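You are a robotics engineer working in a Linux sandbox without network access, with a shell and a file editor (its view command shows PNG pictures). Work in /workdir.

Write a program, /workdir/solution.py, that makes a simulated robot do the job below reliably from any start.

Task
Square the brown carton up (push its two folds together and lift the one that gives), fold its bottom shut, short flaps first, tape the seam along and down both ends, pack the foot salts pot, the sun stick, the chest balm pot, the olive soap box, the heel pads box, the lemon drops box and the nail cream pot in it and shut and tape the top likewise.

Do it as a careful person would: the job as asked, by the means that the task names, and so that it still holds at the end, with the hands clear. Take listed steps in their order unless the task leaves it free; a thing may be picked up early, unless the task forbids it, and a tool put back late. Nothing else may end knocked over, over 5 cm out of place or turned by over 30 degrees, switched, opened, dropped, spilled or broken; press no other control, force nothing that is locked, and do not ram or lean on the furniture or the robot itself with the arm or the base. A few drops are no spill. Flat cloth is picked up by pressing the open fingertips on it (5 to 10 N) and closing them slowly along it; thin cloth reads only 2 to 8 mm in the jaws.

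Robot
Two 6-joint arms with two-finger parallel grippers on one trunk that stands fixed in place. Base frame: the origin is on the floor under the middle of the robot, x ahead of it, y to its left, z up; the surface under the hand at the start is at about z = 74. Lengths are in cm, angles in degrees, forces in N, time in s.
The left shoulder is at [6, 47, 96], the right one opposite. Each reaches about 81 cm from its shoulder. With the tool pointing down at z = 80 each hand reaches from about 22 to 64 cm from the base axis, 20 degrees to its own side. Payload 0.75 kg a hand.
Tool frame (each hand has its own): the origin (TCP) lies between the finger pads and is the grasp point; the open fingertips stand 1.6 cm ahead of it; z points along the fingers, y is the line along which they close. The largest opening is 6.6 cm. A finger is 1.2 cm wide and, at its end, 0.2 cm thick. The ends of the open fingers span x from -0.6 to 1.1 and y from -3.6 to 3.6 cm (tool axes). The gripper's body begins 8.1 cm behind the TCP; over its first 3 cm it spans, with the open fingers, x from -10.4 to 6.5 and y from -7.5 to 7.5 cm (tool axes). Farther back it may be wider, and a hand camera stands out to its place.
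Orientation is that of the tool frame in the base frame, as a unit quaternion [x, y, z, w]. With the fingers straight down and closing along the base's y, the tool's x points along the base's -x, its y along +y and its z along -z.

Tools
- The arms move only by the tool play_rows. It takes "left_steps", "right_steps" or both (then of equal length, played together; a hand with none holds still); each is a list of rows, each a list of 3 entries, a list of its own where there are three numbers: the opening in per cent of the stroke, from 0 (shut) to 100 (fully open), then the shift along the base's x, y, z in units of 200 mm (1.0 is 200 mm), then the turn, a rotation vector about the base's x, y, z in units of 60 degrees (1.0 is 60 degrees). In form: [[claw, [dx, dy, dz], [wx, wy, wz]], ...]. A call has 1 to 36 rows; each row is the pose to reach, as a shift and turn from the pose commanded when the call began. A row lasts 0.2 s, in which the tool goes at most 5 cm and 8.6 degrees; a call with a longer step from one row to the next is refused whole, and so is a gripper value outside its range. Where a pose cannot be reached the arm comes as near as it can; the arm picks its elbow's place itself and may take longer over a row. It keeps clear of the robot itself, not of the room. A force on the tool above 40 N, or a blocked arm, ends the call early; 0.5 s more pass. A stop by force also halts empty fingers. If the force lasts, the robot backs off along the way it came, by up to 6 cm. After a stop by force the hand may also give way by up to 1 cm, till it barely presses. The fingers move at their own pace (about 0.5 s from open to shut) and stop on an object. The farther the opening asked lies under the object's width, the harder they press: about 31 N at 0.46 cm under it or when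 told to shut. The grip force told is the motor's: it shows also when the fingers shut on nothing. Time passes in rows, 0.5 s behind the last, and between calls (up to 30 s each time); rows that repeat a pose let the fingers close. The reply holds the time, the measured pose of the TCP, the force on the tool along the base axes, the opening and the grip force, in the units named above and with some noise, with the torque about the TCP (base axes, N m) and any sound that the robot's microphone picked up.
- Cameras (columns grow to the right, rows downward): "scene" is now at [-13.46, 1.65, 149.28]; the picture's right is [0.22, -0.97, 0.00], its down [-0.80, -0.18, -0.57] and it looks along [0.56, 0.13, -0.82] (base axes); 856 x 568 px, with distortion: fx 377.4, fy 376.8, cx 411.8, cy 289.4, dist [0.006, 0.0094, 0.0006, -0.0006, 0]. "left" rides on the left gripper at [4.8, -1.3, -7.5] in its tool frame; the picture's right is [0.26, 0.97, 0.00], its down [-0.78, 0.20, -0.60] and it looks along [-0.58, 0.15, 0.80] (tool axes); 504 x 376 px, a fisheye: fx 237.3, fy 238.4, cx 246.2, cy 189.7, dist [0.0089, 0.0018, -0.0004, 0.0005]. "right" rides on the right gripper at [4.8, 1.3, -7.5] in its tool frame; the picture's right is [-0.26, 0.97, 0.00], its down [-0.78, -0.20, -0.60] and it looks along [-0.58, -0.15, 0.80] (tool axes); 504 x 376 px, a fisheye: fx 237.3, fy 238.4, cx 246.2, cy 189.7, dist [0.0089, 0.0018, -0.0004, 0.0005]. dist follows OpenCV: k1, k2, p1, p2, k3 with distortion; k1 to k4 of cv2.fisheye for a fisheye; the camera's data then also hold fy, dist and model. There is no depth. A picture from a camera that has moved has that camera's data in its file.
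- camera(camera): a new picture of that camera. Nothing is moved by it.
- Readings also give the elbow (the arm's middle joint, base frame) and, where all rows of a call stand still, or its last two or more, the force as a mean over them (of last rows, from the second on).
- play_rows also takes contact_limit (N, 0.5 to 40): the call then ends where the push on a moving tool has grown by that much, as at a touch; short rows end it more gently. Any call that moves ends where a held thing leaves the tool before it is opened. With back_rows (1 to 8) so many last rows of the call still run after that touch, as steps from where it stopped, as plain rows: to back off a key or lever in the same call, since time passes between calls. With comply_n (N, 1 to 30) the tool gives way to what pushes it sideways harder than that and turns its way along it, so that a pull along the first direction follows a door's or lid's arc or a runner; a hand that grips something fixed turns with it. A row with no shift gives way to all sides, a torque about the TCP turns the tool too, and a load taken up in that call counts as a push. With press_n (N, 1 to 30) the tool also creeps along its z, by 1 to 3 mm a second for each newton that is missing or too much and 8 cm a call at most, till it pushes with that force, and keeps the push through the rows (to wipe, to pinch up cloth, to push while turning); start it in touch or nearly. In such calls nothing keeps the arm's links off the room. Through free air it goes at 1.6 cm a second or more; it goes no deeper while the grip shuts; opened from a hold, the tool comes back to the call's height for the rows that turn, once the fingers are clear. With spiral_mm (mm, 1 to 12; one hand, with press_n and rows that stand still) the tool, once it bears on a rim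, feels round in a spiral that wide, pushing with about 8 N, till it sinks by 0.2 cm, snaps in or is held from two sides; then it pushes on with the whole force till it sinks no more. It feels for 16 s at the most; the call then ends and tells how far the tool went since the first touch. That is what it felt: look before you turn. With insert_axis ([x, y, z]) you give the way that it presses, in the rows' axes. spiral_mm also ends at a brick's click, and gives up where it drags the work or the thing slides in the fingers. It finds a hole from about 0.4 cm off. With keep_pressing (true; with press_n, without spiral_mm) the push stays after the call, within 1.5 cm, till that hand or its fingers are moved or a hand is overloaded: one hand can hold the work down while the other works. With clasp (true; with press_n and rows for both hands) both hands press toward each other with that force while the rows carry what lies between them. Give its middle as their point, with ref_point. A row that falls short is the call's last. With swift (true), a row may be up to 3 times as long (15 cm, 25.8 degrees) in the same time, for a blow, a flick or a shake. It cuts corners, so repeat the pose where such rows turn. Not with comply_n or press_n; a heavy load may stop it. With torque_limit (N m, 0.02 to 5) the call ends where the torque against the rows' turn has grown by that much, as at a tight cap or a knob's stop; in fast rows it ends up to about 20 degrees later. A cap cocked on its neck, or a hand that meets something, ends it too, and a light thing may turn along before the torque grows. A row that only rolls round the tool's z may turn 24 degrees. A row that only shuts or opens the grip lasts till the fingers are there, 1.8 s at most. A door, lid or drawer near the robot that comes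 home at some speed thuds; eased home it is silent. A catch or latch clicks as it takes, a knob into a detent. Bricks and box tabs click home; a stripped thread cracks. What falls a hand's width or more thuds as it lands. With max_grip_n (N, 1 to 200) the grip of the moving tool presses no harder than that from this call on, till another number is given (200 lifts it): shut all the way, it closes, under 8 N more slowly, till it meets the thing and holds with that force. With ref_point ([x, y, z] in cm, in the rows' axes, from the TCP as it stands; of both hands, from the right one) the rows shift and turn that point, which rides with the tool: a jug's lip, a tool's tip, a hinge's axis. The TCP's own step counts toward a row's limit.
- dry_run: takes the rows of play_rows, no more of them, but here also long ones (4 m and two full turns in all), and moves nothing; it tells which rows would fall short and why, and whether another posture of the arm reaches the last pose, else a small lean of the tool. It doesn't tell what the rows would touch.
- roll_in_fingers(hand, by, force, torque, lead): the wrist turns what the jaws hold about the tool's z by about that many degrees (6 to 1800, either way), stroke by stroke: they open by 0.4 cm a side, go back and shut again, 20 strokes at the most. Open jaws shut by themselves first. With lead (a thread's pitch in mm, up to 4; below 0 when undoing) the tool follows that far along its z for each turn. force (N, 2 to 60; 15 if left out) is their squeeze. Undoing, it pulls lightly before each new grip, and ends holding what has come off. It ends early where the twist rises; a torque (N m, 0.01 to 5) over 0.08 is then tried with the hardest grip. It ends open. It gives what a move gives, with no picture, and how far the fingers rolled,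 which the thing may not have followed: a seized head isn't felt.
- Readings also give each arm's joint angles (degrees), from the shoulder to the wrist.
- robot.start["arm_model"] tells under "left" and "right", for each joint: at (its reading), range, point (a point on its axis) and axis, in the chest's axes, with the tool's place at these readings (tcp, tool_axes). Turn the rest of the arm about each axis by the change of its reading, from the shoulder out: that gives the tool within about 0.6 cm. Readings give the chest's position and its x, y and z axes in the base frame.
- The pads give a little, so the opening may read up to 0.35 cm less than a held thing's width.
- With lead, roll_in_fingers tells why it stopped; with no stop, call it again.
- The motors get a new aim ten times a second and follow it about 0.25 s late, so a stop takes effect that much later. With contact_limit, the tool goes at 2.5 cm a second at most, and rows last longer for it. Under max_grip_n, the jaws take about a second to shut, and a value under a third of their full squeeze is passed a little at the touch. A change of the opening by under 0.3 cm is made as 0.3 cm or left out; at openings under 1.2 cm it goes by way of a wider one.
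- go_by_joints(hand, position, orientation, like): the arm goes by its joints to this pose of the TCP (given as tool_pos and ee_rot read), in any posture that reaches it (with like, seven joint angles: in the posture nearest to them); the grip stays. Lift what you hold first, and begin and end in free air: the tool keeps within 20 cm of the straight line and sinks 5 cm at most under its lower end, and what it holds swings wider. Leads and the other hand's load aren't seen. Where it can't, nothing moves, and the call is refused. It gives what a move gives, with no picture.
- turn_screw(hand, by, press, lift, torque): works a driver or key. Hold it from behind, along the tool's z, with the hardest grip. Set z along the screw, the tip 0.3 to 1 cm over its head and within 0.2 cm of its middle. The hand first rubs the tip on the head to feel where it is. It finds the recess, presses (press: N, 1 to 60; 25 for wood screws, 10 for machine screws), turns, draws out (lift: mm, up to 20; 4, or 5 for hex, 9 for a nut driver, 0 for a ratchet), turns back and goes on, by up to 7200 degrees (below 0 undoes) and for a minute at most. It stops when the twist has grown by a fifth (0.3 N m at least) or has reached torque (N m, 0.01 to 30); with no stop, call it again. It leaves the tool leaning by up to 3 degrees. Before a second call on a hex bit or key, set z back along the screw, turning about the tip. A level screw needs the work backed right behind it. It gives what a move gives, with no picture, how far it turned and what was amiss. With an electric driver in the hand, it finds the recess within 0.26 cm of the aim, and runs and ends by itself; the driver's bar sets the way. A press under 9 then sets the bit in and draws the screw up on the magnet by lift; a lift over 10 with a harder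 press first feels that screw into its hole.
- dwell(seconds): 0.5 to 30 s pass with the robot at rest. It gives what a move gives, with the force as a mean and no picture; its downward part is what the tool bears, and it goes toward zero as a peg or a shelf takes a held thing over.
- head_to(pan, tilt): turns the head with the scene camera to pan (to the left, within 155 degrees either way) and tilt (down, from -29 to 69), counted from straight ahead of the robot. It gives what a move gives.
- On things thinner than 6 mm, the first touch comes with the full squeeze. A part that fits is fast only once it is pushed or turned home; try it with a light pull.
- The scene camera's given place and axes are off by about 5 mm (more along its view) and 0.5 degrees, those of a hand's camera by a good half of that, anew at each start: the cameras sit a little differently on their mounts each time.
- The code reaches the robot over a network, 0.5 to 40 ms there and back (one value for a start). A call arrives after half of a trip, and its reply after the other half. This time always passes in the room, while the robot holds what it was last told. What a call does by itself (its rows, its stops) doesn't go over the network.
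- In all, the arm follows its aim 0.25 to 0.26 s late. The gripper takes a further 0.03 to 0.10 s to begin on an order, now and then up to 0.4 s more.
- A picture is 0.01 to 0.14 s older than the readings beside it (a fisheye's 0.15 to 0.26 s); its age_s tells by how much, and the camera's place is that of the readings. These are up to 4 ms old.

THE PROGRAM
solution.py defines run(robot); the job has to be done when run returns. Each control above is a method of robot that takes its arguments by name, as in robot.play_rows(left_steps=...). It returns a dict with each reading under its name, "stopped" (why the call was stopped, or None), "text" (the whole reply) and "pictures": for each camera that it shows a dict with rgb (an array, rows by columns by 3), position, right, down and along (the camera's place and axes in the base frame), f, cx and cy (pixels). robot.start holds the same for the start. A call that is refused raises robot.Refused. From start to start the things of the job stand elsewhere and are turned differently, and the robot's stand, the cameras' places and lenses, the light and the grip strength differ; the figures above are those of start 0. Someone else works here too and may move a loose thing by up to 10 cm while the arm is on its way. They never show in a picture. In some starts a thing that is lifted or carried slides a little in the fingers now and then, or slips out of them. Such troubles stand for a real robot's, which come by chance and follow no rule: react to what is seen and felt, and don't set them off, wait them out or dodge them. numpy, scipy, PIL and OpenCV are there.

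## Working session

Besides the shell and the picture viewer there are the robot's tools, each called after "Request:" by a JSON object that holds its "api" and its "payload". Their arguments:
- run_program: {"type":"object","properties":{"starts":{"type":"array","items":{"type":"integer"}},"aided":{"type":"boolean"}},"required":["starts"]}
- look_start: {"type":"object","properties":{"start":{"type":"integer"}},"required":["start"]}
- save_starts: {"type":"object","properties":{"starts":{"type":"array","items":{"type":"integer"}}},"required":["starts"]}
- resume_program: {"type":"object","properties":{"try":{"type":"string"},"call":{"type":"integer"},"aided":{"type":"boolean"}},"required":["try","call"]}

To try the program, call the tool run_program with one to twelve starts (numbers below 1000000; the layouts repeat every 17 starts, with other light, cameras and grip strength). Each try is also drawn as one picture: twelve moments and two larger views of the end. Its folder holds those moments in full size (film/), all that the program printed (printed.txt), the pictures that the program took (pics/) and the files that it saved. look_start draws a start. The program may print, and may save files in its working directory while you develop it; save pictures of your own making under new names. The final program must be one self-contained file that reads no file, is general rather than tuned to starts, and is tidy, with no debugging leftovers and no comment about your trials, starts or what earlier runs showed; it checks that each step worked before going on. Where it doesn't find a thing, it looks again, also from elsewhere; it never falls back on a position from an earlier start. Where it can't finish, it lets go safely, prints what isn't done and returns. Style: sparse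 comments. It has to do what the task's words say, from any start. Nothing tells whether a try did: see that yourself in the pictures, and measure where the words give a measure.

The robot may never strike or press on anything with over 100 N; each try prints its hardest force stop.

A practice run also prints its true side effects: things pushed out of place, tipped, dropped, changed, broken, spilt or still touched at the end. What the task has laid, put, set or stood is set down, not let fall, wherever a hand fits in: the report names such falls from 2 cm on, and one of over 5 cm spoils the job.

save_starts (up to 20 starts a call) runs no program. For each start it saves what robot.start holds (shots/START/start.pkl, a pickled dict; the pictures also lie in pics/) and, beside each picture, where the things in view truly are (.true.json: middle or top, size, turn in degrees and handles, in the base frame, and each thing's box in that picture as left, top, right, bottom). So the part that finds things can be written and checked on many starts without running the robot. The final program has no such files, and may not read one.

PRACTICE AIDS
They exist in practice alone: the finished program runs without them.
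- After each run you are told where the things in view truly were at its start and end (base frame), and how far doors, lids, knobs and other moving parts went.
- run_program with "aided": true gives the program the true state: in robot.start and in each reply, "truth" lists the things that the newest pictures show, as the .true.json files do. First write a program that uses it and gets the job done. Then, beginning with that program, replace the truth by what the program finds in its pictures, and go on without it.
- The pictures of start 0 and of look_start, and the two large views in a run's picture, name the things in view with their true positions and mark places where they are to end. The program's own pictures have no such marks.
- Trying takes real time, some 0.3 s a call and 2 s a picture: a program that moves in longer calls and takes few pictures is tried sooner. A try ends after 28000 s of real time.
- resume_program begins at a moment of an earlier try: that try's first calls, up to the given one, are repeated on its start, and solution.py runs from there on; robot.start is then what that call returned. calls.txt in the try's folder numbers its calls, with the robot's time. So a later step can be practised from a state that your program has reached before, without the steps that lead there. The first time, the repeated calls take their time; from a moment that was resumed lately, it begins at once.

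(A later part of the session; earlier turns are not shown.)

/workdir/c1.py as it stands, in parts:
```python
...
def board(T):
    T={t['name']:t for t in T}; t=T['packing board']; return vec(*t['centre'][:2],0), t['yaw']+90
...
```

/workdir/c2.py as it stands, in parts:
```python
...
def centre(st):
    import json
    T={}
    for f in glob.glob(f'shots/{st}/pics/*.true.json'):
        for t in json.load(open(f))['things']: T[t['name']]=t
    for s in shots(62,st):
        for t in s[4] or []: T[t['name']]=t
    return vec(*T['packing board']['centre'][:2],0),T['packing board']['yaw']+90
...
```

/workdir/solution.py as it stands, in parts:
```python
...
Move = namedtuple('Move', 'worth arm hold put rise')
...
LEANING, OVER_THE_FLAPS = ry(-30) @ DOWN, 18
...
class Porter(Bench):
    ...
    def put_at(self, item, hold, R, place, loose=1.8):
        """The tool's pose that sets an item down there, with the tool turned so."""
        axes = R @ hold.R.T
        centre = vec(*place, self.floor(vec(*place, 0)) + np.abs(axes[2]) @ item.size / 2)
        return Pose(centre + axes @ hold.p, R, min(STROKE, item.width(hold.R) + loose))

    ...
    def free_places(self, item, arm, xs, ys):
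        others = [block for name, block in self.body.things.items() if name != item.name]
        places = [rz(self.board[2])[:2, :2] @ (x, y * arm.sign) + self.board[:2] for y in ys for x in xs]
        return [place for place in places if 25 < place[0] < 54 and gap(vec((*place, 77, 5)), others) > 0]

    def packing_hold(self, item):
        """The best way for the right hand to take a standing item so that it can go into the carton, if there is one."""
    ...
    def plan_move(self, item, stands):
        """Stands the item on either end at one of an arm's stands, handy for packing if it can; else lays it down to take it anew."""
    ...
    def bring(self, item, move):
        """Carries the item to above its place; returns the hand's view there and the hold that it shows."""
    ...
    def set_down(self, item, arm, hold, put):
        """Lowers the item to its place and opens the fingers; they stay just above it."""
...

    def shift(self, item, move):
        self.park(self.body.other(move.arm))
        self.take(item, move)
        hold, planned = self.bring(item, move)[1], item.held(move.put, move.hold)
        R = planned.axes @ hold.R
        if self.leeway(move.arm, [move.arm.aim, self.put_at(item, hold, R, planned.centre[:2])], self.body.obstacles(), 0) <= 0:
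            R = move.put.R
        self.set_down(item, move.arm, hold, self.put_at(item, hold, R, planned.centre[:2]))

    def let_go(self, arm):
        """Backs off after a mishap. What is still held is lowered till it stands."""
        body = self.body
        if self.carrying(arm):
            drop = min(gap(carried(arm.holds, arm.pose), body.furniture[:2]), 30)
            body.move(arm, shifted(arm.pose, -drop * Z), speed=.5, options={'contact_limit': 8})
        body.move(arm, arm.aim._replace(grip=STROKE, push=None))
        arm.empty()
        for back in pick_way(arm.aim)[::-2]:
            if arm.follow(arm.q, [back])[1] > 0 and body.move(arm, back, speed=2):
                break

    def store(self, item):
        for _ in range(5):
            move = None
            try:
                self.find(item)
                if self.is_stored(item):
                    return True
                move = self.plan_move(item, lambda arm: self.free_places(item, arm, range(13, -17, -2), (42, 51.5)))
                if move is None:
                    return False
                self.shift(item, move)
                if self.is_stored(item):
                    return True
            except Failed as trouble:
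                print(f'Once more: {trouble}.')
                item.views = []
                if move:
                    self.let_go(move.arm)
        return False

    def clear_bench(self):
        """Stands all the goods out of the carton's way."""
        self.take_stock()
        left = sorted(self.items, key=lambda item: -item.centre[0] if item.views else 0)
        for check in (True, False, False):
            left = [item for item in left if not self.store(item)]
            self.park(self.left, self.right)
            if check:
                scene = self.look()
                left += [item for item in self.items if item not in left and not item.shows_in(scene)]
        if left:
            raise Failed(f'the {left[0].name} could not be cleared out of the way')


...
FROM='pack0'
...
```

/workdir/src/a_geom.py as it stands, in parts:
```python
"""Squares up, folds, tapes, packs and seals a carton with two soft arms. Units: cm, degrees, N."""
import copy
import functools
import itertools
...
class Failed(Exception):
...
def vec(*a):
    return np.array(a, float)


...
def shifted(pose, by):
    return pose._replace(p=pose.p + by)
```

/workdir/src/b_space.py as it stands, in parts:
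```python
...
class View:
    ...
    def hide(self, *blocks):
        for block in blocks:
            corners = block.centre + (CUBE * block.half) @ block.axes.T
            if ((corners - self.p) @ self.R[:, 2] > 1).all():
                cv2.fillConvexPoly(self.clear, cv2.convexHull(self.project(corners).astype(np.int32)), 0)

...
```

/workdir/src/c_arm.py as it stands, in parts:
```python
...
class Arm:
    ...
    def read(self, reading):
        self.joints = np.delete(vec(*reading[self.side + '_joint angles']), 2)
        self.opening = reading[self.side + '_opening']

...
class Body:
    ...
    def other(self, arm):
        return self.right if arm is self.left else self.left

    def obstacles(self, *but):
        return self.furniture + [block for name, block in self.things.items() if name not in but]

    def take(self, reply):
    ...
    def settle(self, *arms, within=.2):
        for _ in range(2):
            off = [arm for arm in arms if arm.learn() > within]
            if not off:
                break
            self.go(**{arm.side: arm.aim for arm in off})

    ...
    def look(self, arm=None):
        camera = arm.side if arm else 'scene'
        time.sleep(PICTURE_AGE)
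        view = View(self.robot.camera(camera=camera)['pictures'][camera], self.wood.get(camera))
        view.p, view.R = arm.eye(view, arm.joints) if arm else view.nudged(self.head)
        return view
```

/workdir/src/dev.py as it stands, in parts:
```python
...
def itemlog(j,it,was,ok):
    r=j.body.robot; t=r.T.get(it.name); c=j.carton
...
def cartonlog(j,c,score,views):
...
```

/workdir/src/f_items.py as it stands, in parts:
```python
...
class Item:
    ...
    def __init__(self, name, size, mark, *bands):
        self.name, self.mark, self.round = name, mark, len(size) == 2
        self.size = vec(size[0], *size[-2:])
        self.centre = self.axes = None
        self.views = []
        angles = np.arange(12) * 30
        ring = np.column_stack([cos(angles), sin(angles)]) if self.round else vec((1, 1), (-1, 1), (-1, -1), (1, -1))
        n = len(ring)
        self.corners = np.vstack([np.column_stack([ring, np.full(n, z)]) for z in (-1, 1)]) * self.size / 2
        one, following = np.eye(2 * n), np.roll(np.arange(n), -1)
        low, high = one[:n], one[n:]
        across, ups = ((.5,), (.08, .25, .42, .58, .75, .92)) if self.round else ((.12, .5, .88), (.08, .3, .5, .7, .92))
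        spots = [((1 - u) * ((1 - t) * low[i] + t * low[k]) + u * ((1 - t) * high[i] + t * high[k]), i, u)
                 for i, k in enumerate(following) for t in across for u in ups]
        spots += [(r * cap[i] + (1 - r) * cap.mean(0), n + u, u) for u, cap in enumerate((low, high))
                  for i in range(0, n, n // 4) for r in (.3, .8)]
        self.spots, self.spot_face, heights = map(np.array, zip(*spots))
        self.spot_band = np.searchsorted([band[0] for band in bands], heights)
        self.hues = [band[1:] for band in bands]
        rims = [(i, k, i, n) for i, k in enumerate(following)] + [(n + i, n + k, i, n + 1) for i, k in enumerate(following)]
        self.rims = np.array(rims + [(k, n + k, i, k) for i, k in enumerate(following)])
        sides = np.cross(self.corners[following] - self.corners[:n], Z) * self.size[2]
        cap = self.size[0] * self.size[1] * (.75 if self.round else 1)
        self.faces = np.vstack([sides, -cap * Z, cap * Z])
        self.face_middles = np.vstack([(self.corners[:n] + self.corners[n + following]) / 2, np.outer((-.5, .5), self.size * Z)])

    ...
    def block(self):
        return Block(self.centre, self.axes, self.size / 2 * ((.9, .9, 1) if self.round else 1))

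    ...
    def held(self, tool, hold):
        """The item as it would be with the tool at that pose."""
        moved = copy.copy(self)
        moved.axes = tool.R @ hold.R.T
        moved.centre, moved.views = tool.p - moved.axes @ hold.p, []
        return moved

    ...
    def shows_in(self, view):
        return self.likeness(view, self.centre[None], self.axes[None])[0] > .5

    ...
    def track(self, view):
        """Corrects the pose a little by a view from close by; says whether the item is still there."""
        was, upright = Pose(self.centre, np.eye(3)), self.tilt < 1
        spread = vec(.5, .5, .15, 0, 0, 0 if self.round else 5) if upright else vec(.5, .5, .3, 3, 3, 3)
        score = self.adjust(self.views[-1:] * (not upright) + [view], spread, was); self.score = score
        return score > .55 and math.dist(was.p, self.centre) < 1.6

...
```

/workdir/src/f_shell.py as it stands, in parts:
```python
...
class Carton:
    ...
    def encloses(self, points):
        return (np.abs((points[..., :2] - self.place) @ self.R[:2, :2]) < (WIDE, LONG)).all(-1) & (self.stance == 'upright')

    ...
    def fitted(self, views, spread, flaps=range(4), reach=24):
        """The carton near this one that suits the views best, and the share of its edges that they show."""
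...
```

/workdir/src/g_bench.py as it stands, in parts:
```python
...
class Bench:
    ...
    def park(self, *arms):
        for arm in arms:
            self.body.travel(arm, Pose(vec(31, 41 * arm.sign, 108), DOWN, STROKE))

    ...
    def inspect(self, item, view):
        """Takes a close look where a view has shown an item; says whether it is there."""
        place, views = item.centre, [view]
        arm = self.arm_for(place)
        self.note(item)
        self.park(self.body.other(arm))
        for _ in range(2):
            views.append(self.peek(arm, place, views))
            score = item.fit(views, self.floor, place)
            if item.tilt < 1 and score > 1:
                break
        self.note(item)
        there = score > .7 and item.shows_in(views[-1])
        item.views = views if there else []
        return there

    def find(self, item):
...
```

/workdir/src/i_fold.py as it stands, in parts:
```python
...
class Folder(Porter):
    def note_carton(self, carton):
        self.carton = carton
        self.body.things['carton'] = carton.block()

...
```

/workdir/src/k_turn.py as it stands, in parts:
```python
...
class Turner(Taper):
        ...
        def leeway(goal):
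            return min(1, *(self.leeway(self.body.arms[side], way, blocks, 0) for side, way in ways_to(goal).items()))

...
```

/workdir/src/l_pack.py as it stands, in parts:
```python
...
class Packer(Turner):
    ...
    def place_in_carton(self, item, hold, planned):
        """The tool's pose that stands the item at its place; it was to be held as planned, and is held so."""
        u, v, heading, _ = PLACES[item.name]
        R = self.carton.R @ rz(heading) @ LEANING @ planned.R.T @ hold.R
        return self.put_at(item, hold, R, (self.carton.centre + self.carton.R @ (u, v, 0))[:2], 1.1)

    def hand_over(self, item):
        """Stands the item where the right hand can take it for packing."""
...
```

```bash
cd /workdir && cat src/k_turn.py src/l_pack.py src/m_job.py src/dev.py e2.py mk2.py L.py
```

```text
# ---------------------------------------------------------------- turning the carton over

CORNER = vec(7.9, 11.4, 0)
CLASP, CLASP_BELOW = 14, 1.8


def cupping(k, middle, R, pitch, out=0, force=0):
    """Open fingers round one of two opposite corners; middle and R are the carton's, at the height of the clasp."""
    d = k * unit((1, 1, 0))
    tip = k * CORNER + (out - STROKE / 2 + .6 * abs(sin(pitch))) * d
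    hand = frame(-d * cos(pitch) - Z * sin(pitch), -k * np.cross(d, Z))
    return tip_at(middle + R @ tip, R @ hand, STROKE, (-k * force * R @ unit(CORNER), TIP * Z))


def clasping_way(k, start, goal, over):
    """Clasps the carton, takes it to a goal, rolling it over about its diagonal if need be, and lets go."""
    below = CLASP_BELOW * (1 if start.stance == 'bottom up' else -1)
    middle, end = start.centre - below * Z, goal.centre + (CLASP_BELOW - .3) * Z
    corners = (start.panels.reshape(-1, 3) - middle) @ start.R
    yaw = goal.yaw + over * 2 * atan(*CORNER[:2])
    way = [cupping(k, middle + up * Z, start.R, 34, *step) for up, *step in ((7, 7), (0, 4.5), (0, 1.5), (0, 0), (0, 0, CLASP))]
    for t in np.linspace(0, 1, 25):
        R = rz(start.yaw + (yaw - start.yaw) * t) @ turn(186 * over * t * unit(CORNER))
        place = vec(*(middle + (end - middle) * t)[:2], BOARD + 1.5 + over - (corners @ R.T)[:, 2].min())
        way.append(cupping(k, place, R, (34 + 4 * t) * cos(186 * over * t), 0, CLASP))
    R = rz(yaw) @ turn(180 * over * unit(CORNER))
    leave = ((0, 0, CLASP), (0, 0, 3), (0, 1), (2.5, 4), (12, 6.5))
    return way + [cupping(k, end + up * Z, R, 38 * cos(180 * over), *step) for up, *step in leave]


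class Turner(Taper):
    def clasp_and_move(self, goals):
        """Takes the carton in both hands to the goal that suits them best."""
        start, blocks = self.carton, self.body.obstacles('carton')

        def ways_to(goal):
            return {side: clasping_way(k, start, goal, goal.stance != start.stance) for side, k in SIDE.items()}

        def leeway(goal):
            return min(1, *(self.leeway(self.body.arms[side], way, blocks, 0) for side, way in ways_to(goal).items()))

        goal = max(goals, key=leeway)
        if leeway(goal) <= 0:
            raise Failed('the arms have no room to move the carton')
        ways = ways_to(goal)
        self.approach(**ways)
        self.both(lambda arm: ways[arm.side][1], speed=2)
        self.both(lambda arm: ways[arm.side][2:5], speed=.7, hold=1); self.dev('clasp')
        self.both(lambda arm: ways[arm.side][5:-5], speed=2.5, spin=6); self.dev('rolled')
        self.both(lambda arm: ways[arm.side][-5:-3], speed=.6); self.dev('down')
        self.both(lambda arm: ways[arm.side][-3:], speed=1.5); self.dev('free')
        self.note_carton(goal)

    def turn_over(self):
        self.clasp_and_move([Carton('upright', x, y, yaw) for yaw in (0, -10, -20, -30) for x, y in ((39, -7), (39, -2), (36, -4))])

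    def swing_round(self, goal):
        """Turns and shifts the empty carton by a long flap."""
        holds = [on_long_flap(side, 0, slant) for slant in (0, -25, 25) for side in (-1, 1)]
        self.carry(self.right, [(hold, 0) for hold in holds + flipped(holds)], goal)


# ---------------------------------------------------------------- packing

def poking(k, slant, out, radius, off):
    """Shut fingers from end k at the far (k = 1) or near long flap, when that is bent out so far; off counts inward."""
    pitch, heading = slant
    point = (k * (WIDE + radius * sin(out) - off * cos(out)), 0, .4 + radius * cos(out) + off * sin(out))
    return tip_at(point, rz(heading) @ frame((0, -k * cos(pitch), -sin(pitch)), k * X), 0)


SPREADING = [(0, 10, 2.8), (0, 5.5, 2.6), *((out, 5.5, .3) for out in range(0, 101, 10)), (80, 5.5, .5), (55, 5.5, 1), (35, 6, 3), (25, 12, 3)]


def raising(rest, to):
    return [(rest - 12, 12.5, -3), (rest, 7.2, -2.8), *((out, 5.8, -1.2) for out in np.linspace(rest, to, 8)), (10, 6, -2), (10, 11, -2)]


class Packer(Turner):
    def poke(self, steps):
        """Bends both long flaps at once, so that the pushes cancel. steps is a function of the flap's number."""
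        carton, ways = self.carton, {}
        for arm, flap in ((self.left, FAR), (self.right, NEAR)):
            options = [[carton.at(poking(arm.sign, slant, *step)) for step in steps(flap)] for slant in ((55, -30), (45, -40), (60, 0))]
            ways[arm.side] = self.roomiest(arm, options + [flipped(way) for way in options])
        self.approach(**ways)
        self.both(lambda arm: ways[arm.side][1], speed=1.5); self.dev('in')
        self.both(lambda arm: ways[arm.side][2:self.cut], speed=.9, hold=2); self.dev('bent')
        self.both(lambda arm: ways[arm.side][self.cut:], speed=1.5); self.dev('out')

    def spread_flaps(self):
        self.cut = -4
        self.poke(lambda flap: SPREADING)
        self.note_carton(self.carton.with_flaps((-45, 0, -45, 0)))

    def raise_flaps(self, to=-30):
        self.cut = -2
        self.poke(lambda flap: raising(-self.carton.flaps[flap], to))
        self.note_carton(self.carton.with_flaps((-10, 0, -10, 0)))

    def place_in_carton(self, item, hold, planned):
        """The tool's pose that stands the item at its place; it was to be held as planned, and is held so."""
        u, v, heading, _ = PLACES[item.name]
        R = self.carton.R @ rz(heading) @ LEANING @ planned.R.T @ hold.R
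        return self.put_at(item, hold, R, (self.carton.centre + self.carton.R @ (u, v, 0))[:2], 1.1)

    def hand_over(self, item):
        """Stands the item where the right hand can take it for packing."""
        between_arms = [vec(max(26, self.board[0] - 13) + x, y) for x, y in ((0, 9), (0, 11), (2, 11), (0, 7))]
        right = self.free_places(item, self.right, (-8, -11, 6, 9, 3, 12), (26, 29, 23))
        move = self.plan_move(item, lambda arm: between_arms if arm is self.left else right)
        if move is None:
            raise Failed(f'the {item.name} cannot be brought to the right hand')
        self.shift(item, move)
        self.park(self.left)

    def put_in(self, item, planned):
        body, arm = self.body, self.right
        move = Move(0, arm, planned, self.place_in_carton(item, planned, planned), OVER_THE_FLAPS)
        self.take(item, move)
        view, hold = self.bring(item, move)
        views = [self.look(), view]
        for view in views:
            view.hide(item.held(arm.pose, hold).block())
        carton, score = self.carton.fitted(views, (1, 1, 2, 0, 2, 1, 2, 1), reach=12); cartonlog(self, carton, score, views)
        self.note_carton(carton)
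        put = self.place_in_carton(item, hold, planned)
        body.move(arm, [shifted(put, up * Z)._replace(grip=0) for up in (OVER_THE_FLAPS, 10)], speed=2)
        body.settle(arm)
        self.set_down(item, arm, hold, put)
        was = item.centre; ok = item.track(self.look(arm)); itemlog(self, item, was, ok)
        body.move(arm, shifted(put, 15 * Z))

    def pack(self, name):
        item = next(item for item in self.items if item.name == name)
        if self.packing_hold(item) is None:
            self.hand_over(item)
        self.put_in(item, self.packing_hold(item))


# ---------------------------------------------------------------- the job

class Job(Packer):
    pass
import pickle, base64, zlib
np.set_printoptions(precision=2, suppress=True, linewidth=160)
def fm(v, n=1): return '(' + ','.join(f'{x:.{n}f}' for x in v) + ')'
class Spy:
    """dev wrapper: keeps the newest truth, logs everything"""
    def __init__(s, robot): s.merge = None; s._r = robot; s.start = robot.start; s.Refused = robot.Refused; s.T = {}; s.last = robot.start; s.n = CALL0; s.tag = ''; s.note(robot.start)
    def note(s, r):
        if r.get('truth'): s.T = {t['name'].replace('brown carton ', ''): t for t in r['truth']}
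        if s.merge is not None and r.get('truth'): s.merge.update(s.T)
        if 'time_s' in r: s.last = r
    def __getattr__(s, k):
        f = getattr(s._r, k)
        def g(**a):
            r = f(**a); s.n += 1; s.note(r)
            if r.get('stopped'): print('STOP', s.n, r['stopped'][:150])
            for key in r:
                if 'reach' in key: print('SHORT', s.n, key[:10], r[key])
            if k == 'camera':
                c = r['pictures'][a['camera']]
                with open('shots.pkl', 'ab') as o: pickle.dump((s.n, s.tag, a['camera'], {**c, 'rgb': cv2.imencode('.png', c['rgb'])[1]}, r.get('truth'), {k: v for k, v in s.last.items() if k not in ('pictures', 'text', 'truth')}), o)
            return r
        return g
def flatten(o,seen):
    if isinstance(o,(Spy,View)): return None
    if isinstance(o,tuple) and hasattr(o,'_fields'): return ('#T',type(o).__name__,[flatten(x,seen) for x in o])
    if type(o).__name__ in globals() and hasattr(o,'__dict__') and not isinstance(o,np.ndarray):
        if id(o) in seen: return ('#R',id(o))
        seen.add(id(o)); return ('#O',type(o).__name__,id(o),{k:flatten(v,seen) for k,v in o.__dict__.items() if not callable(v)})
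    if isinstance(o,dict): return {k:flatten(v,seen) for k,v in o.items()}
    if isinstance(o,(list,tuple)): return type(o)(flatten(x,seen) for x in o)
    return o
def unflatten(o,seen):
    if isinstance(o,tuple) and o and isinstance(o[0],str) and o[0][:1]=='#':
        if o[0]=='#T': return globals()[o[1]](*[unflatten(x,seen) for x in o[2]])
        if o[0]=='#R': return seen[o[1]]
        x=seen[o[2]]=object.__new__(globals()[o[1]]); x.__dict__.update({k:unflatten(v,seen) for k,v in o[3].items()}); return x
    if isinstance(o,dict): return {k:unflatten(v,seen) for k,v in o.items()}
    if isinstance(o,(list,tuple)): return type(o)(unflatten(x,seen) for x in o)
    return o
def save(j,name): pickle.dump((j.body.robot.n,flatten(j,set())),open(f'ck_{name}.pkl','wb'))
def restore(blob,robot):
    j=unflatten(pickle.loads(zlib.decompress(base64.b64decode(blob)))[1],{}); j.body.robot=robot; return j
def flaps(b):
    return ' '.join(f"{''.join(w[0] for w in n.split()[:2])}={t['now']:.0f}" for n, t in sorted(b.robot.T.items()) if 'flap' in n)
def tbox(b, end='bottom'):
    T = b.robot.T; P = {k: vec(*T[f'{k} {end} flap']['pivot']) for k in ('left', 'right', 'front', 'back') if f'{k} {end} flap' in T}
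    if 'left' in P and 'right' in P: c = (P['left'] + P['right']) / 2; n = unit((P['left'] - P['right']) * vec(1, 1, 0))
    else: c = (P['front'] + P['back']) / 2 - .4 * Z; n = unit(np.cross(Z, P['back'] - P['front']))
    return c, n * np.sign(n @ vec(-.5, 1, 0))
def guntrue(b):
    t = b.robot.T['red tape gun']; h = vec(*t['handles'][0]); d = unit(vec(*t['centre']) - h)
    w = unit(np.cross(d, -b.right.pose.R[:, 1])); u = turn(-10.2 * w) @ d; G = np.column_stack([u, np.cross(w, u), w])
    return h + 23.5 * u - 3.3 * G[:, 1], G
END='bottom'
def tcart(T):
    """true state from the truth list: walls and flaps"""
    s=''
    for n in ('left wall','right wall'):
        if n in T: s=f"a={T[n]['now']:.0f}"; break
    else:
        if 'back wall' in T: s=f"a={180-T['back wall']['now']:.0f}"
    s+=' '+' '.join(f"{''.join(w[0] for w in n.split()[:2])}={t['now']:.0f}" for n,t in sorted(T.items()) if 'flap' in n and (abs(t['now'])>1.5 or END in n))
    if 'brown carton' in T: t=T['brown carton']; s+=f" C{t['centre']} y{t['yaw']} t{t['tilt']}"
    return s
def dev(j,tag,cam='scene'):
    r=j.body.robot; r.tag=tag; r.camera(camera=cam)
    print(r.n,tag,*[f"{a.side[0]}{fm(a.pose.p-a.aim.p)}o{a.opening:.1f}" for a in (j.left,j.right)],tcart(r.T),*j.body.sounds); j.body.sounds=[]
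Job.dev=dev
def seen(j,tag='seen',*arms):
    r=j.body.robot; r.tag=tag; r.merge={}; c=j.see_carton(*arms); T,r.merge=r.merge,None; print(r.n,tag,fm(c.numbers),f'{j.score:.0f} |',tcart(T)); return c

def gunlog(j,tag):
    r=j.body.robot; r.tag=str(tag); r.camera(camera='scene'); c=j.carton; a=j.right; h=j.gun_hold
    s=f'{r.n} {tag} read{fm((a.pose.p+a.pose.R@(-h.p@h.R)-c.top)@c.R)}'
    try:
        c1,n1=tbox(j.body,END)
        if 'left '+END+' flap' not in r.T and not ('front '+END+' flap' in r.T): raise KeyError
        j.tb=c1,n1
    except KeyError: c1,n1=getattr(j,'tb',(c.top,c.R[:,1]))
    if 'red tape gun' in r.T:
        o,G=guntrue(j.body); B=np.column_stack([np.cross(n1,Z),n1,Z]); u=G[:,0]@B; ut=G[:,0]@a.pose.R
        s+=f' true{fm((o-c1)@B)} lean{atan(-u[1],-u[2]):.0f} side{57*u[0]:.0f} droop{atan(ut[2],ut[0]):.0f} box{fm(((c1-c.top)@c.R)[:2])}'
    print(s,flaps(j.body)[:17],*j.body.sounds); j.body.sounds=[]
_take=Body.take
def take_logged(s,reply):
    row=[]
    for h,a in s.arms.items():
        q=np.delete(vec(*reply[h+'_joint angles']),2); qc=min(inverse(h,a.sent.p,a.sent.R) or [q],key=lambda x:np.abs(wrap(x-q)).max())
        if h+'_ft_force' in reply: row.append((h,q,wrap(qc-q),vec(*reply[h+'_ft_force']),vec(*reply[h+'_wrist_torque']),a.aim.push))
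    if isinstance(s.robot,Spy):
        with open('forces.pkl','ab') as o: pickle.dump((s.robot.n,reply['stopped'],row),o)
    return _take(s,reply)
Body.take=take_logged
def itemlog(j,it,was,ok):
    r=j.body.robot; t=r.T.get(it.name); c=j.carton
    print(r.n,it.name[:4],ok,f'{it.score:.2f}','seen',fm((it.centre-was)@c.R),f'tilt{it.tilt:.0f}',*(['true',fm((vec(*t['centre'])+(CX,0,0)-was)@c.R),f"tilt{t['tilt']}"] if t else []))
CX=-.3
def cartonlog(j,c,score,views):
    r=j.body.robot; print(r.n,'carton',fm(c.numbers),f'{score:.0f}',r.T.get('inside',{}).get('top'),r.T.get('inside',{}).get('yaw'))
def holdlog(j,it,arm,hold,h):
    r=j.body.robot; P=arm.pose; a,b=it.held(P,hold),it.held(P,h); t=r.T.get(it.name)
    print(r.n,'hold',it.name[:4],f'{it.score:.2f} o{arm.opening:.1f}',fm((b.centre-a.centre)@P.R),f'tilt{b.tilt:.0f}',*(['true',fm((vec(*t['centre'])+(CX,0,0)-a.centre)@P.R),f"tilt{t['tilt']}"] if t else []))
def walls(j):
    for k,arm in ((1,j.left),(-1,j.right)):
        for hd in (0,25*k,-25*k):
            try: j.body.travel(arm,j.carton.at(Pose(vec(0,k*22,3),rz(-k*90+hd)@ry(-45)@DOWN,STROKE))); j.dev('wall',arm.side); break
            except Failed as e: print(e)
def taped(j):
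    j.note_carton(Carton('bottom up',36.2,-9,46.5,2,(90,90,90,90)))
    j.hold_down((-2.5,2.5,1.1,20)); j.take_gun(); gunlog(j,'ready'); print(j.lay_strip()); j.put_gun_back(); walls(j); print(j.body.robot.T.get('red tape gun')); seen(j)
def over(j):
    global END
    END='top'
    j.note_carton(j.carton.with_flaps((90,)*4)); print(j.carton.numbers); j.turn_over(); print(j.carton.numbers); seen(j)
STEPS=[('ready',lambda j:j.get_ready()),('clear',lambda j:j.clear_bench()),('open',lambda j:(j.square_up(),seen(j))),('stood',lambda j:(j.stand_up(),seen(j))),
       ('creased',lambda j:(j.crease_short_flap(1),seen(j))),('creased2',lambda j:(j.crease_short_flap(-1),seen(j))),('shut',lambda j:(j.fold_flaps(),seen(j,'seen',j.right))),
       ('taped',taped),('over',over),('round',lambda j:(j.swing_round(Carton('upright',*WORK['upright'])),seen(j))),
       ('spread',lambda j:(j.spread_flaps(),seen(j))),*[('pack%d'%i,lambda j,n=n:j.pack(n)) for i,n in enumerate(PLACES)],('raised',lambda j:(j.raise_flaps(),seen(j)))]
def run(robot):
    robot=Spy(robot); j=restore(STATE,robot) if STATE else Job(robot); names=[n for n,_ in STEPS]
    global END
    if FROM and names.index(FROM)>=names.index('over'): END='top'
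    if FROM=='pack0':
        for it,c,y in ((j.items[4],(26.7,-58.1,77.5),93),(j.items[6],(42.3,35.6,77.4),0)): it.centre=vec(*c); it.axes=rz(y); j.note(it)
    for name,f in STEPS[names.index(FROM)+1 if FROM else 0:]: f(j); save(j,name)
import sys,glob,pickle,base64,zlib
# mk2.py [run start checkpoint]: solution.py = src/[a-y]_*.py + dev.py + e2.py
src=''.join(open(f).read() for f in sorted(glob.glob('src/[a-y]_*.py')))
st='STATE=None\nCALL0=0\nFROM=None\n'
if len(sys.argv)>3:
    run=glob.glob(f'runs/{sys.argv[1].zfill(3)}_start{sys.argv[2]}')[0]; raw=open(f'{run}/ck_{sys.argv[3]}.pkl','rb').read(); n=pickle.loads(raw)[0]
    st=f'STATE={base64.b64encode(zlib.compress(raw))!r}\nCALL0={n}\nFROM={sys.argv[3]!r}\n'; print('resume',run[5:],n)
open('solution.py','w').write(src+open('src/dev.py').read()+st+open('e2.py').read())
import glob
exec(''.join(open(f).read() for f in sorted(glob.glob('/workdir/src/[a-y]_*.py'))))
CALL0=0
exec(open('/workdir/src/dev.py').read())
from PIL import Image
from mont import mont
def shots(run):
    run=glob.glob(f'/workdir/runs/{str(run).zfill(3)}*')[0]; out=[]
    with open(run+'/shots.pkl','rb') as f:
        while True:
            try: n,tag,cam,c,tr,r=pickle.load(f)
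            except EOFError: return out
            c['rgb']=cv2.imdecode(c['rgb'],1); out.append((n,tag,cam,c,tr,r))
import tools
def view(S,target=(36,-9,92),f=700,w=504,h=376,cols=3):
    mont([tools.upright(s[3],list(target),f=f,w=w,h=h) if s[2]=='scene' else Image.fromarray(s[3]['rgb']).resize((w,h)) for s in S],'/workdir/v/a.png',cols,labels=[f'{s[0]} {s[1]}' for s in S])
HAND=np.array([(0,3.6,1.6),(0,-3.6,1.6)]+[(x,y,z) for x in (-2.5,2.5) for y in (-7.5,7.5) for z in (-8.1,-11)]+[(6.5,y,z) for y in (-2,2) for z in (-7.5,-11)]+[(-10.4,y,z) for y in (-3,3) for z in (-9,-15)]+[(x,y,-20) for x in (-4,4) for y in (-4,4)])
def clear(P):
    W=P.p+HAND@P.R.T; plat=np.maximum(W[:,0]-18.5,W[:,2]-83.3).min()
    return min(plat,(W[2:,2]-74.9).min())
def track(side,way,q=None,first=None):
    Q=[]
    for P in way:
        S=postures(side,P.p,P.R)
        if not S: return None
        q=(S[first or 0] if q is None else min(S,key=lambda s:np.abs(s-q).max())); Q.append(q)
    return np.array(Q)
def marg(side,way):
    best=-99
    for f in (0,1):
        Q=track(side,way,first=f)
        if Q is not None: best=max(best,min(min(room(q) for q in Q),60-np.abs(np.diff(Q,axis=0)).max() if len(Q)>1 else 99))
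    return best
def yawn(y): return vec(-sin(y),cos(y),0)

def shots(run,start=None):
    run=sorted(glob.glob(f'/workdir/runs/{str(run).zfill(3)}_start{"*" if start is None else start}'))[0]; out=[]
    with open(run+'/shots.pkl','rb') as f:
        while True:
            try: n,tag,cam,c,tr,r=pickle.load(f)
            except EOFError: return out
            c['rgb']=cv2.imdecode(c['rgb'],1); out.append((n,tag,cam,c,tr,r))
def ortho(v,x0,x1,y0,y1,z,ppc=10,F=None):
    xs=x1-np.arange(int((x1-x0)*ppc))/ppc; ys=y1-np.arange(int((y1-y0)*ppc))/ppc
    A,B=np.meshgrid(xs,ys,indexing='ij'); P=np.stack([A,B,np.full(A.shape,z)],-1)
    if F is not None: P=F[0]+P@F[1].T
    uv=v.project(P).astype(np.float32)
    return cv2.remap(v.rgb,uv[...,0],uv[...,1],cv2.INTER_CUBIC)
def draw(d,s=None,scale=1):
    im=cv2.resize(d.view.rgb,None,fx=scale,fy=scale,interpolation=cv2.INTER_CUBIC)
    for i,m in enumerate(d.pixels[:,1]):
        if not d.shown[i] or np.abs(m).max()>3000: continue
        m=(m+.5)*scale-.5; cv2.circle(im,tuple(int(x*4) for x in m),5,(0,255,0) if s is None or s[i]>.25 else (255,0,255),-1,cv2.LINE_AA,2)
    return Image.fromarray(im)
def ck(run,start,name='ready'):
    return unflatten(pickle.load(open(f'/workdir/runs/{run:03d}_start{start}/ck_{name}.pkl','rb'))[1],{})
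def trueview(j,s):
    v=View(s[3]); cam=s[2]
    v.p,v.R=v.nudged(j.body.head) if cam=='scene' else j.body.arms[cam].eye(v,np.delete(vec(*s[5][cam+'_joint angles']),2)); return v
import json
def truth(st):
    T={}
    for f in sorted(glob.glob(f'/workdir/shots/{st%17}/pics/*.true.json')):
        for t in json.load(open(f))['things']: T[t['name']]=t
    return T
def calibrated(st):
    from fake import Fake
    j=Job(Fake()); b=j.body; j.board,j.flat,b.head,A=pickle.load(open(f'/workdir/runs/063_start{st}/cal.pkl','rb'))
    for h,(o,m) in A.items(): b.arms[h].offset,b.arms[h].mount=o,m
    return j
def crop(v,c,half=24,ppc=12):
    a=unit(c-v.p); r=unit(np.cross(a,Z)); d=np.cross(a,r); n=int(2*half*ppc); t=(np.arange(n)-n/2)/ppc
    P=c+t[None,:,None]*r+t[:,None,None]*d; uv=v.project(P).astype(np.float32)
    im=cv2.remap(v.rgb,uv[...,0],uv[...,1],cv2.INTER_CUBIC)
    def to(px):
        R=v.rays(px.reshape(-1,2)); W=v.p+R*(((c-v.p)@a)/(R@a))[:,None]-c
        return np.column_stack([W@r,W@d])*ppc+n/2
    return im,to
def sheet(run,start,tags=None,ck_=None,c=None,cols=4,half=22,ppc=8,cam=None,out='v/a.png'):
    S=[s for s in shots(run,start) if (tags is None or s[0] in tags or s[1] in tags) and (cam is None or s[2]==cam)]
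    n=int(2*half*ppc)
    ims=[Image.fromarray(crop(View(s[3]),vec(*(c or (37,-6,86))),half,ppc)[0]) if s[2]=='scene' else Image.fromarray(s[3]['rgb']).resize((n,n*3//4)) for s in S]
    mont(ims,out,cols,labels=[f'{s[0]} {s[1]}' for s in S])
def over(c,v,half=20,ppc=12,centre=None):
    im,to=crop(v,c.centre if centre is None else centre,half,ppc); d=c.sketch(v); sc=responses(d,2)[1][:,2:7].max(1)
    for p,sh,s in zip(d.pixels,d.shown,sc):
        if sh:
            m=to(p[1])[0]; cv2.circle(im,(int(m[0]*4),int(m[1]*4)),7,(0,255,0) if s>.25 else (255,0,255),-1,cv2.LINE_AA,2)
    return Image.fromarray(im)
def why(j,arm,way,but=('carton',)):
    out=[]; blocks=j.body.obstacles(*but)
    for q in arm.postures(way[1],-30):
        (B,a),(A,b)=arm.follow(q,way[:1]),arm.follow(q,way[2:]); Q=np.array(B[::-1]+A)
        g=[gap(padded(arm.balls(p,way[1].grip)),blocks) for p in Q]
        out.append(f'room{min(a,b):.0f} gap{min(g):.1f}@{np.argmin(g)}/{len(Q)} lo{fm(Q.min(0),0)} hi{fm(Q.max(0),0)}')
    return ' || '.join(out)
```

```bash
cd /workdir && cat runs/090_start2/printed.txt | tail -40; sed -n '590,625p' runs/090_start2/calls.txt | cut -c1-260; ls runs/090_start2 runs/090_start2/film; cat c27.py c29.py fake.py | head -80
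```

```text
510 hold nail 0.77 o3.7 (-0.3,0.0,0.7) tilt1 true (0.1,0.1,0.4) tilt2
522 nail True 1.72 seen (0.5,-0.2,0.0) tilt0 true (0.3,-0.4,0.0) tilt0
529 hold nail 1.12 o3.7 (-0.2,-0.1,-0.3) tilt1 true (-0.1,0.1,-0.5) tilt0
530 carton (40.9,-7.7,47.6,0.0,-46.8,0.8,-49.4,-2.0) 60 [41.0, -7.6, 75.7] -43.0
539 nail True 1.14 seen (-0.2,-0.0,-0.3) tilt0 true (-0.2,0.0,-0.4) tilt0
544 lemo True 1.48 seen (-0.1,-0.1,-0.1) tilt0 true (-0.3,0.3,0.0) tilt0
551 hold lemo 1.03 o3.1 (-0.0,-0.1,0.2) tilt1 true (0.2,0.2,0.1) tilt1
561 lemo True 1.76 seen (0.0,-0.1,-0.2) tilt0 true (0.0,0.3,0.0) tilt0
567 hold lemo 1.11 o4.4 (-0.1,-0.0,-0.2) tilt0 true (0.0,-0.2,-0.3) tilt1
568 carton (41.0,-7.7,48.4,0.0,-46.8,0.7,-49.7,-1.9) 43 [41.0, -7.6, 75.7] -43.0
576 lemo True 0.68 seen (0.3,0.5,-0.1) tilt0 true (0.0,0.1,-0.1) tilt0
580 heel True 0.88 seen (0.1,0.0,-0.1) tilt0 true (-0.2,0.4,0.0) tilt0
589 hold heel 0.30 o2.7 (0.0,0.0,0.0) tilt0 true (-0.4,-0.3,0.0) tilt3
590 carton (41.0,-7.7,48.6,0.0,-47.1,1.5,-49.8,-1.4) 46 [41.0, -7.6, 75.7] -43.0
598 heel False -0.03 seen (-0.0,0.0,-0.0) tilt0 true (-0.4,0.1,-0.1) tilt0
606 foot True 1.16 seen (-0.2,0.4,-0.1) tilt0 true (-0.2,-0.2,-0.1) tilt0
STOP 611 stopped in row 28 (left hand): the held thing left the tool; the commanded pose is now the measured one
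Traceback (most recent call last):
  File "solution.py", line 2082, in run
    for name,f in STEPS[names.index(FROM)+1 if FROM else 0:]: f(j); save(j,name)
                                                              ~^^^
  File "solution.py", line 2075, in <lambda>
    ('spread',lambda j:(j.spread_flaps(),seen(j))),*[('pack%d'%i,lambda j,n=n:j.pack(n)) for i,n in enumerate(PLACES)],('raised',lambda j:(j.raise_flaps(),seen(j)))]
                                                                              ~~~~~~^^^
  File "solution.py", line 1947, in pack
    self.hand_over(item)
    ~~~~~~~~~~~~~~^^^^^^
  File "solution.py", line 1924, in hand_over
    self.shift(item, move)
    ~~~~~~~~~~^^^^^^^^^^^^
  File "solution.py", line 1435, in shift
    hold, planned = self.bring(item, move)[1], item.held(move.put, move.hold)
                    ~~~~~~~~~~^^^^^^^^^^^^
  File "solution.py", line 1413, in bring
    raise Failed(f'the {item.name} slipped')
<run_path>.Failed: the foot salts pot slipped
590 887.1 s camera
591 888.8 s play_rows
592 889.5 s play_rows
593 891.0 s play_rows
594 891.8 s play_rows
595 893.3 s play_rows
596 894.5 s play_rows
597 896.1 s play_rows
598 896.4 s camera
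599 897.6 s play_rows
600 904.4 s play_rows
601 905.2 s play_rows
602 907.7 s play_rows
603 908.4 s play_rows
604 909.2 s play_rows
605 909.9 s play_rows
606 910.2 s camera
607 912.3 s play_rows
608 913.0 s play_rows
609 915.5 s play_rows
610 916.7 s play_rows
611 923.9 s play_rows
runs/090_start2:
calls.txt
ck_pack1.pkl
ck_pack2.pkl
ck_pack3.pkl
film
film.png
forces.pkl
pics
printed.txt
shots.pkl
solution.py

runs/090_start2/film:
00_744s.png
01_786s.png
02_786s.png
03_800s.png
04_800s.png
05_845s.png
06_845s.png
07_854s.png
08_854s.png
09_887s.png
10_887s.png
11_924s.png
from fake import *
def offline(run,st,name):
    j=ck(run,st,name); f=Fake({h:a.joints for h,a in j.body.arms.items()}); j.body.robot=f; j.dev=lambda *a:None; return j
if __name__=='__main__':
    j=offline(85,2,'pack0'); it=j.items[6]
    stands = [vec(max(26, j.board[0] - 13) + x, y) for x, y in ((0, 9), (0, 11), (2, 11), (0, 7))]
    m=j.plan_storing(it,stands,j.packing_hold); print(m.worth,m.put.p,m.put.R.round(2),m.hold.p)
    a=m.arm; print(why(j,a,[shifted(m.put,7*Z),m.put],(it.name,))); print(why(j,a,pick_way(held_at(it,m.hold)),(it.name,)))
    for n,b in j.body.things.items(): print(n,fm(b.centre),round(gap(a.balls(a.postures(shifted(m.put,7*Z))[0]),[b]),1))
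    print(j.board)
from L import *
def forces(run,st):
    out=[]
    with open(glob.glob(f'/workdir/runs/{run:03d}_start{st}')[0]+'/forces.pkl','rb') as f:
        while True:
            try: out.append(pickle.load(f))
            except EOFError: return out
if __name__=='__main__':
  j=ck(85,2,'pack0'); ims=[]
  for run in (85,86):
    for s in shots(run,2):
        T={t['name']:t for t in s[4]}
        if s[2]!='scene':
            a=j.body.arms[s[2]]; P=a.pose_at(np.delete(vec(*s[5][s[2]+'_joint angles']),2))
            print(run,s[0],s[2],fm(P.p),fm(P.R[:,2],2),s[5][s[2]+'_opening'],[(n[:4],t['centre'],t['tilt']) for n,t in T.items() if n[:4] in('nail','ches')]); ims.append(Image.fromarray(s[3]['rgb']))
    for n,stop,row in forces(run,2):
        if n in range(480,486) or n in range(519,525):
            h,q,e,F,M,_=row[1]; print('   ',n,fm(j.right.pose_at(q).p),fm(e),fm(F))
  mont(ims,'v/a.png',3)
from L import *
class Fake:
    Refused=RuntimeError
    def __init__(s,q=None):
        s.q=q or {'left':vec(37.1,11.8,83.7,0,85.5,36.9),'right':vec(53.9,25.9,67.8,0,87.3,53.7)}; s.g=dict(left=6.59,right=6.59); s.t=0; s.log=[]; s.calls=0; s.tag=''; s.watch=None; s.start=s.reply()
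    def reply(s):
        s.calls+=1; r={'stopped':None}
        for h in SIDE: r[h+'_joint angles']=np.insert(s.q[h],2,0); r[h+'_opening']=max(.3,s.g[h])
        return r
    def note(s):
        s.log.append((s.tag,dict(s.q),dict(s.g)))
        if s.watch: s.watch(s)
    def play_rows(s,left_steps=None,right_steps=None,**o):
        W={h:w for h,w in (('left',left_steps),('right',right_steps)) if w}; P={h:forward(h,s.q[h]) for h in W}
        for i in range(len(list(W.values())[0])):
            for h,w in W.items():
                g,d,r=w[i]; Q=[wrap(q) for q in inverse(h,P[h][0]+20*vec(*d),turn(60*vec(*r))@P[h][1])]
                q=min(Q,key=lambda q:np.abs(q-s.q[h]).max())
                if room(q)<-.5 and q[2]>14 or np.abs(q-s.q[h]).max()>40 or q[4]*s.q[h][4]<0: print('BAD',s.tag,h,fm(s.q[h],0),fm(q,0))
                s.q[h]=q; s.g[h]=g*STROKE/100
            s.t+=.2; s.note()
        s.t+=.5; return s.reply()
    def go_by_joints(s,hand,position,orientation,like):
        q=np.delete(like,2)
        for x in np.linspace(s.q[hand],q,6): s.q[hand]=x; s.note()
        s.t+=1.5; return s.reply()
    def head_to(s,**a): return s.reply()
    def dwell(s,seconds): s.t+=seconds; return s.reply()
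```

```bash
cd /workdir && python - <<'E'
import re
def sub(f,a,b,n=1):
    s=open(f).read(); assert s.count(a)>=1,(f,a); open(f,'w').write(s.replace(a,b) if n==0 else s.replace(a,b,n))
open('ed.py','w').write('''def sub(f,a,b):
    f='src/'+f+'.py' if '.' not in f else f
    s=open(f).read(); assert s.count(a)==1,(f,s.count(a),a); open(f,'w').write(s.replace(a,b))
def cut(f,a,b,new):
    """replaces from a up to (not including) b; b=None: to the end"""
    f='src/'+f+'.py' if '.' not in f else f
    s=open(f).read(); assert s.count(a)==1,(f,s.count(a),a); i=s.index(a); k=len(s) if b is None else s.index(b,i+1); open(f,'w').write(s[:i]+new+s[k:])
''')
from ed import *
sub('a_geom','import copy\n','import contextlib\nimport copy\n')
sub('f_items',"        self.views = []\n","        self.views, self.known = [], False\n")
sub('g_bench',"""        there = score > .7 and item.shows_in(views[-1])
        item.views = views if there else []
        return there
""","""        item.known = score > .7 and item.shows_in(views[-1])
        item.views = views if item.known else []
        return item.known
""")
cut('h_goods','    def shift(self, item, move):','    def let_go','''    @contextlib.contextmanager
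    def holding(self, item, move):
        """Takes an item for a move. After a mishap the hand lets go, and the item counts as lost."""
        self.park(self.body.other(move.arm))
        try:
            self.take(item, move)
            yield
        except Failed:
            item.views, item.known = [], False
            self.let_go(move.arm)
            raise

    def shift(self, item, stands):
        move = self.plan_move(item, stands)
        if move is None:
            raise Failed(f'no hand can take the {item.name}')
        with self.holding(item, move):
            hold, planned = self.bring(item, move)[1], item.held(move.put, move.hold)
            R = planned.axes @ hold.R
            if self.leeway(move.arm, [move.arm.aim, self.put_at(item, hold, R, planned.centre[:2])], self.body.obstacles(), 0) <= 0:
                R = move.put.R
            self.set_down(item, move.arm, hold, self.put_at(item, hold, R, planned.centre[:2]))

''')
cut('h_goods','    def store(self, item):','    def clear_bench','''    def persevere(self, item, done, step, tries=6):
        """Takes steps with an item till it is done; says whether it is."""
        for _ in range(tries):
            try:
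                if not item.known:
                    self.find(item)
                if not done(item):
                    step(item)
                if done(item):
                    return True
            except Failed as trouble:
                print(f'Once more: {trouble}.')
        return False

    def store(self, item):
        self.shift(item, lambda arm: self.free_places(item, arm, range(13, -17, -2), (42, 51.5)))

''')
sub('h_goods',"left = [item for item in left if not self.store(item)]","left = [item for item in left if not self.persevere(item, self.is_stored, self.store, 4)]")
sub('h_goods',"""                left += [item for item in self.items if item not in left and not item.shows_in(scene)]
""","""                for item in self.items:
                    if item not in left and not item.shows_in(scene):
                        item.views, item.known = [], False
                        left.append(item)
""")
cut('l_pack','    def hand_over',None,'''    def hand_over(self, item):
        """Stands the item where the right hand can take it for packing."""
        between_arms = [vec(max(26, self.board[0] - 13) + x, y) for x, y in ((0, 9), (0, 11), (2, 11), (0, 7))]
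        right = self.free_places(item, self.right, (-8, -11, 6, 9, 3, 12), (26, 29, 23))
        self.shift(item, lambda arm: between_arms if arm is self.left else right)

    def put_in(self, item, planned):
        body, arm = self.body, self.right
        move = Move(0, arm, planned, self.place_in_carton(item, planned, planned), OVER_THE_FLAPS)
        with self.holding(item, move):
            view, hold = self.bring(item, move)
            views = [self.look(), view]
            for view in views:
                view.hide(item.held(arm.pose, hold).block())
            carton, score = self.carton.fitted(views, (1, 1, 2, 0, 2, 1, 2, 1), reach=12); cartonlog(self, carton, score, views)
            self.note_carton(carton)
            put = self.place_in_carton(item, hold, planned)
            body.move(arm, [shifted(put, up * Z)._replace(grip=0) for up in (OVER_THE_FLAPS, 10)], speed=2)
            body.settle(arm)
            self.set_down(item, arm, hold, put)
        was = item.centre; ok = item.track(self.look(arm)); itemlog(self, item, was, ok)
        body.move(arm, shifted(put, 15 * Z))

    def is_packed(self, item):
        return self.carton.encloses(item.centre) and (item.centre + item.corners @ item.axes.T)[:, 2].max() < self.carton.top[2]

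    def pack(self, item):
        hold = self.packing_hold(item)
        if hold is None:
            self.hand_over(item)
        else:
            self.put_in(item, hold)
''')
sub('e2.py',"lambda j,n=n:j.pack(n))","lambda j,n=n:print(j.persevere(next(i for i in j.items if i.name==n),j.is_packed,j.pack)))")
cut('e2.py',"    if FROM=='pack0':","    for name,f","    for it in j.items: it.known=getattr(it,'known',True)\n")
E
python mk2.py 90 2 pack3
```

```text
resume 090_start2 599
```

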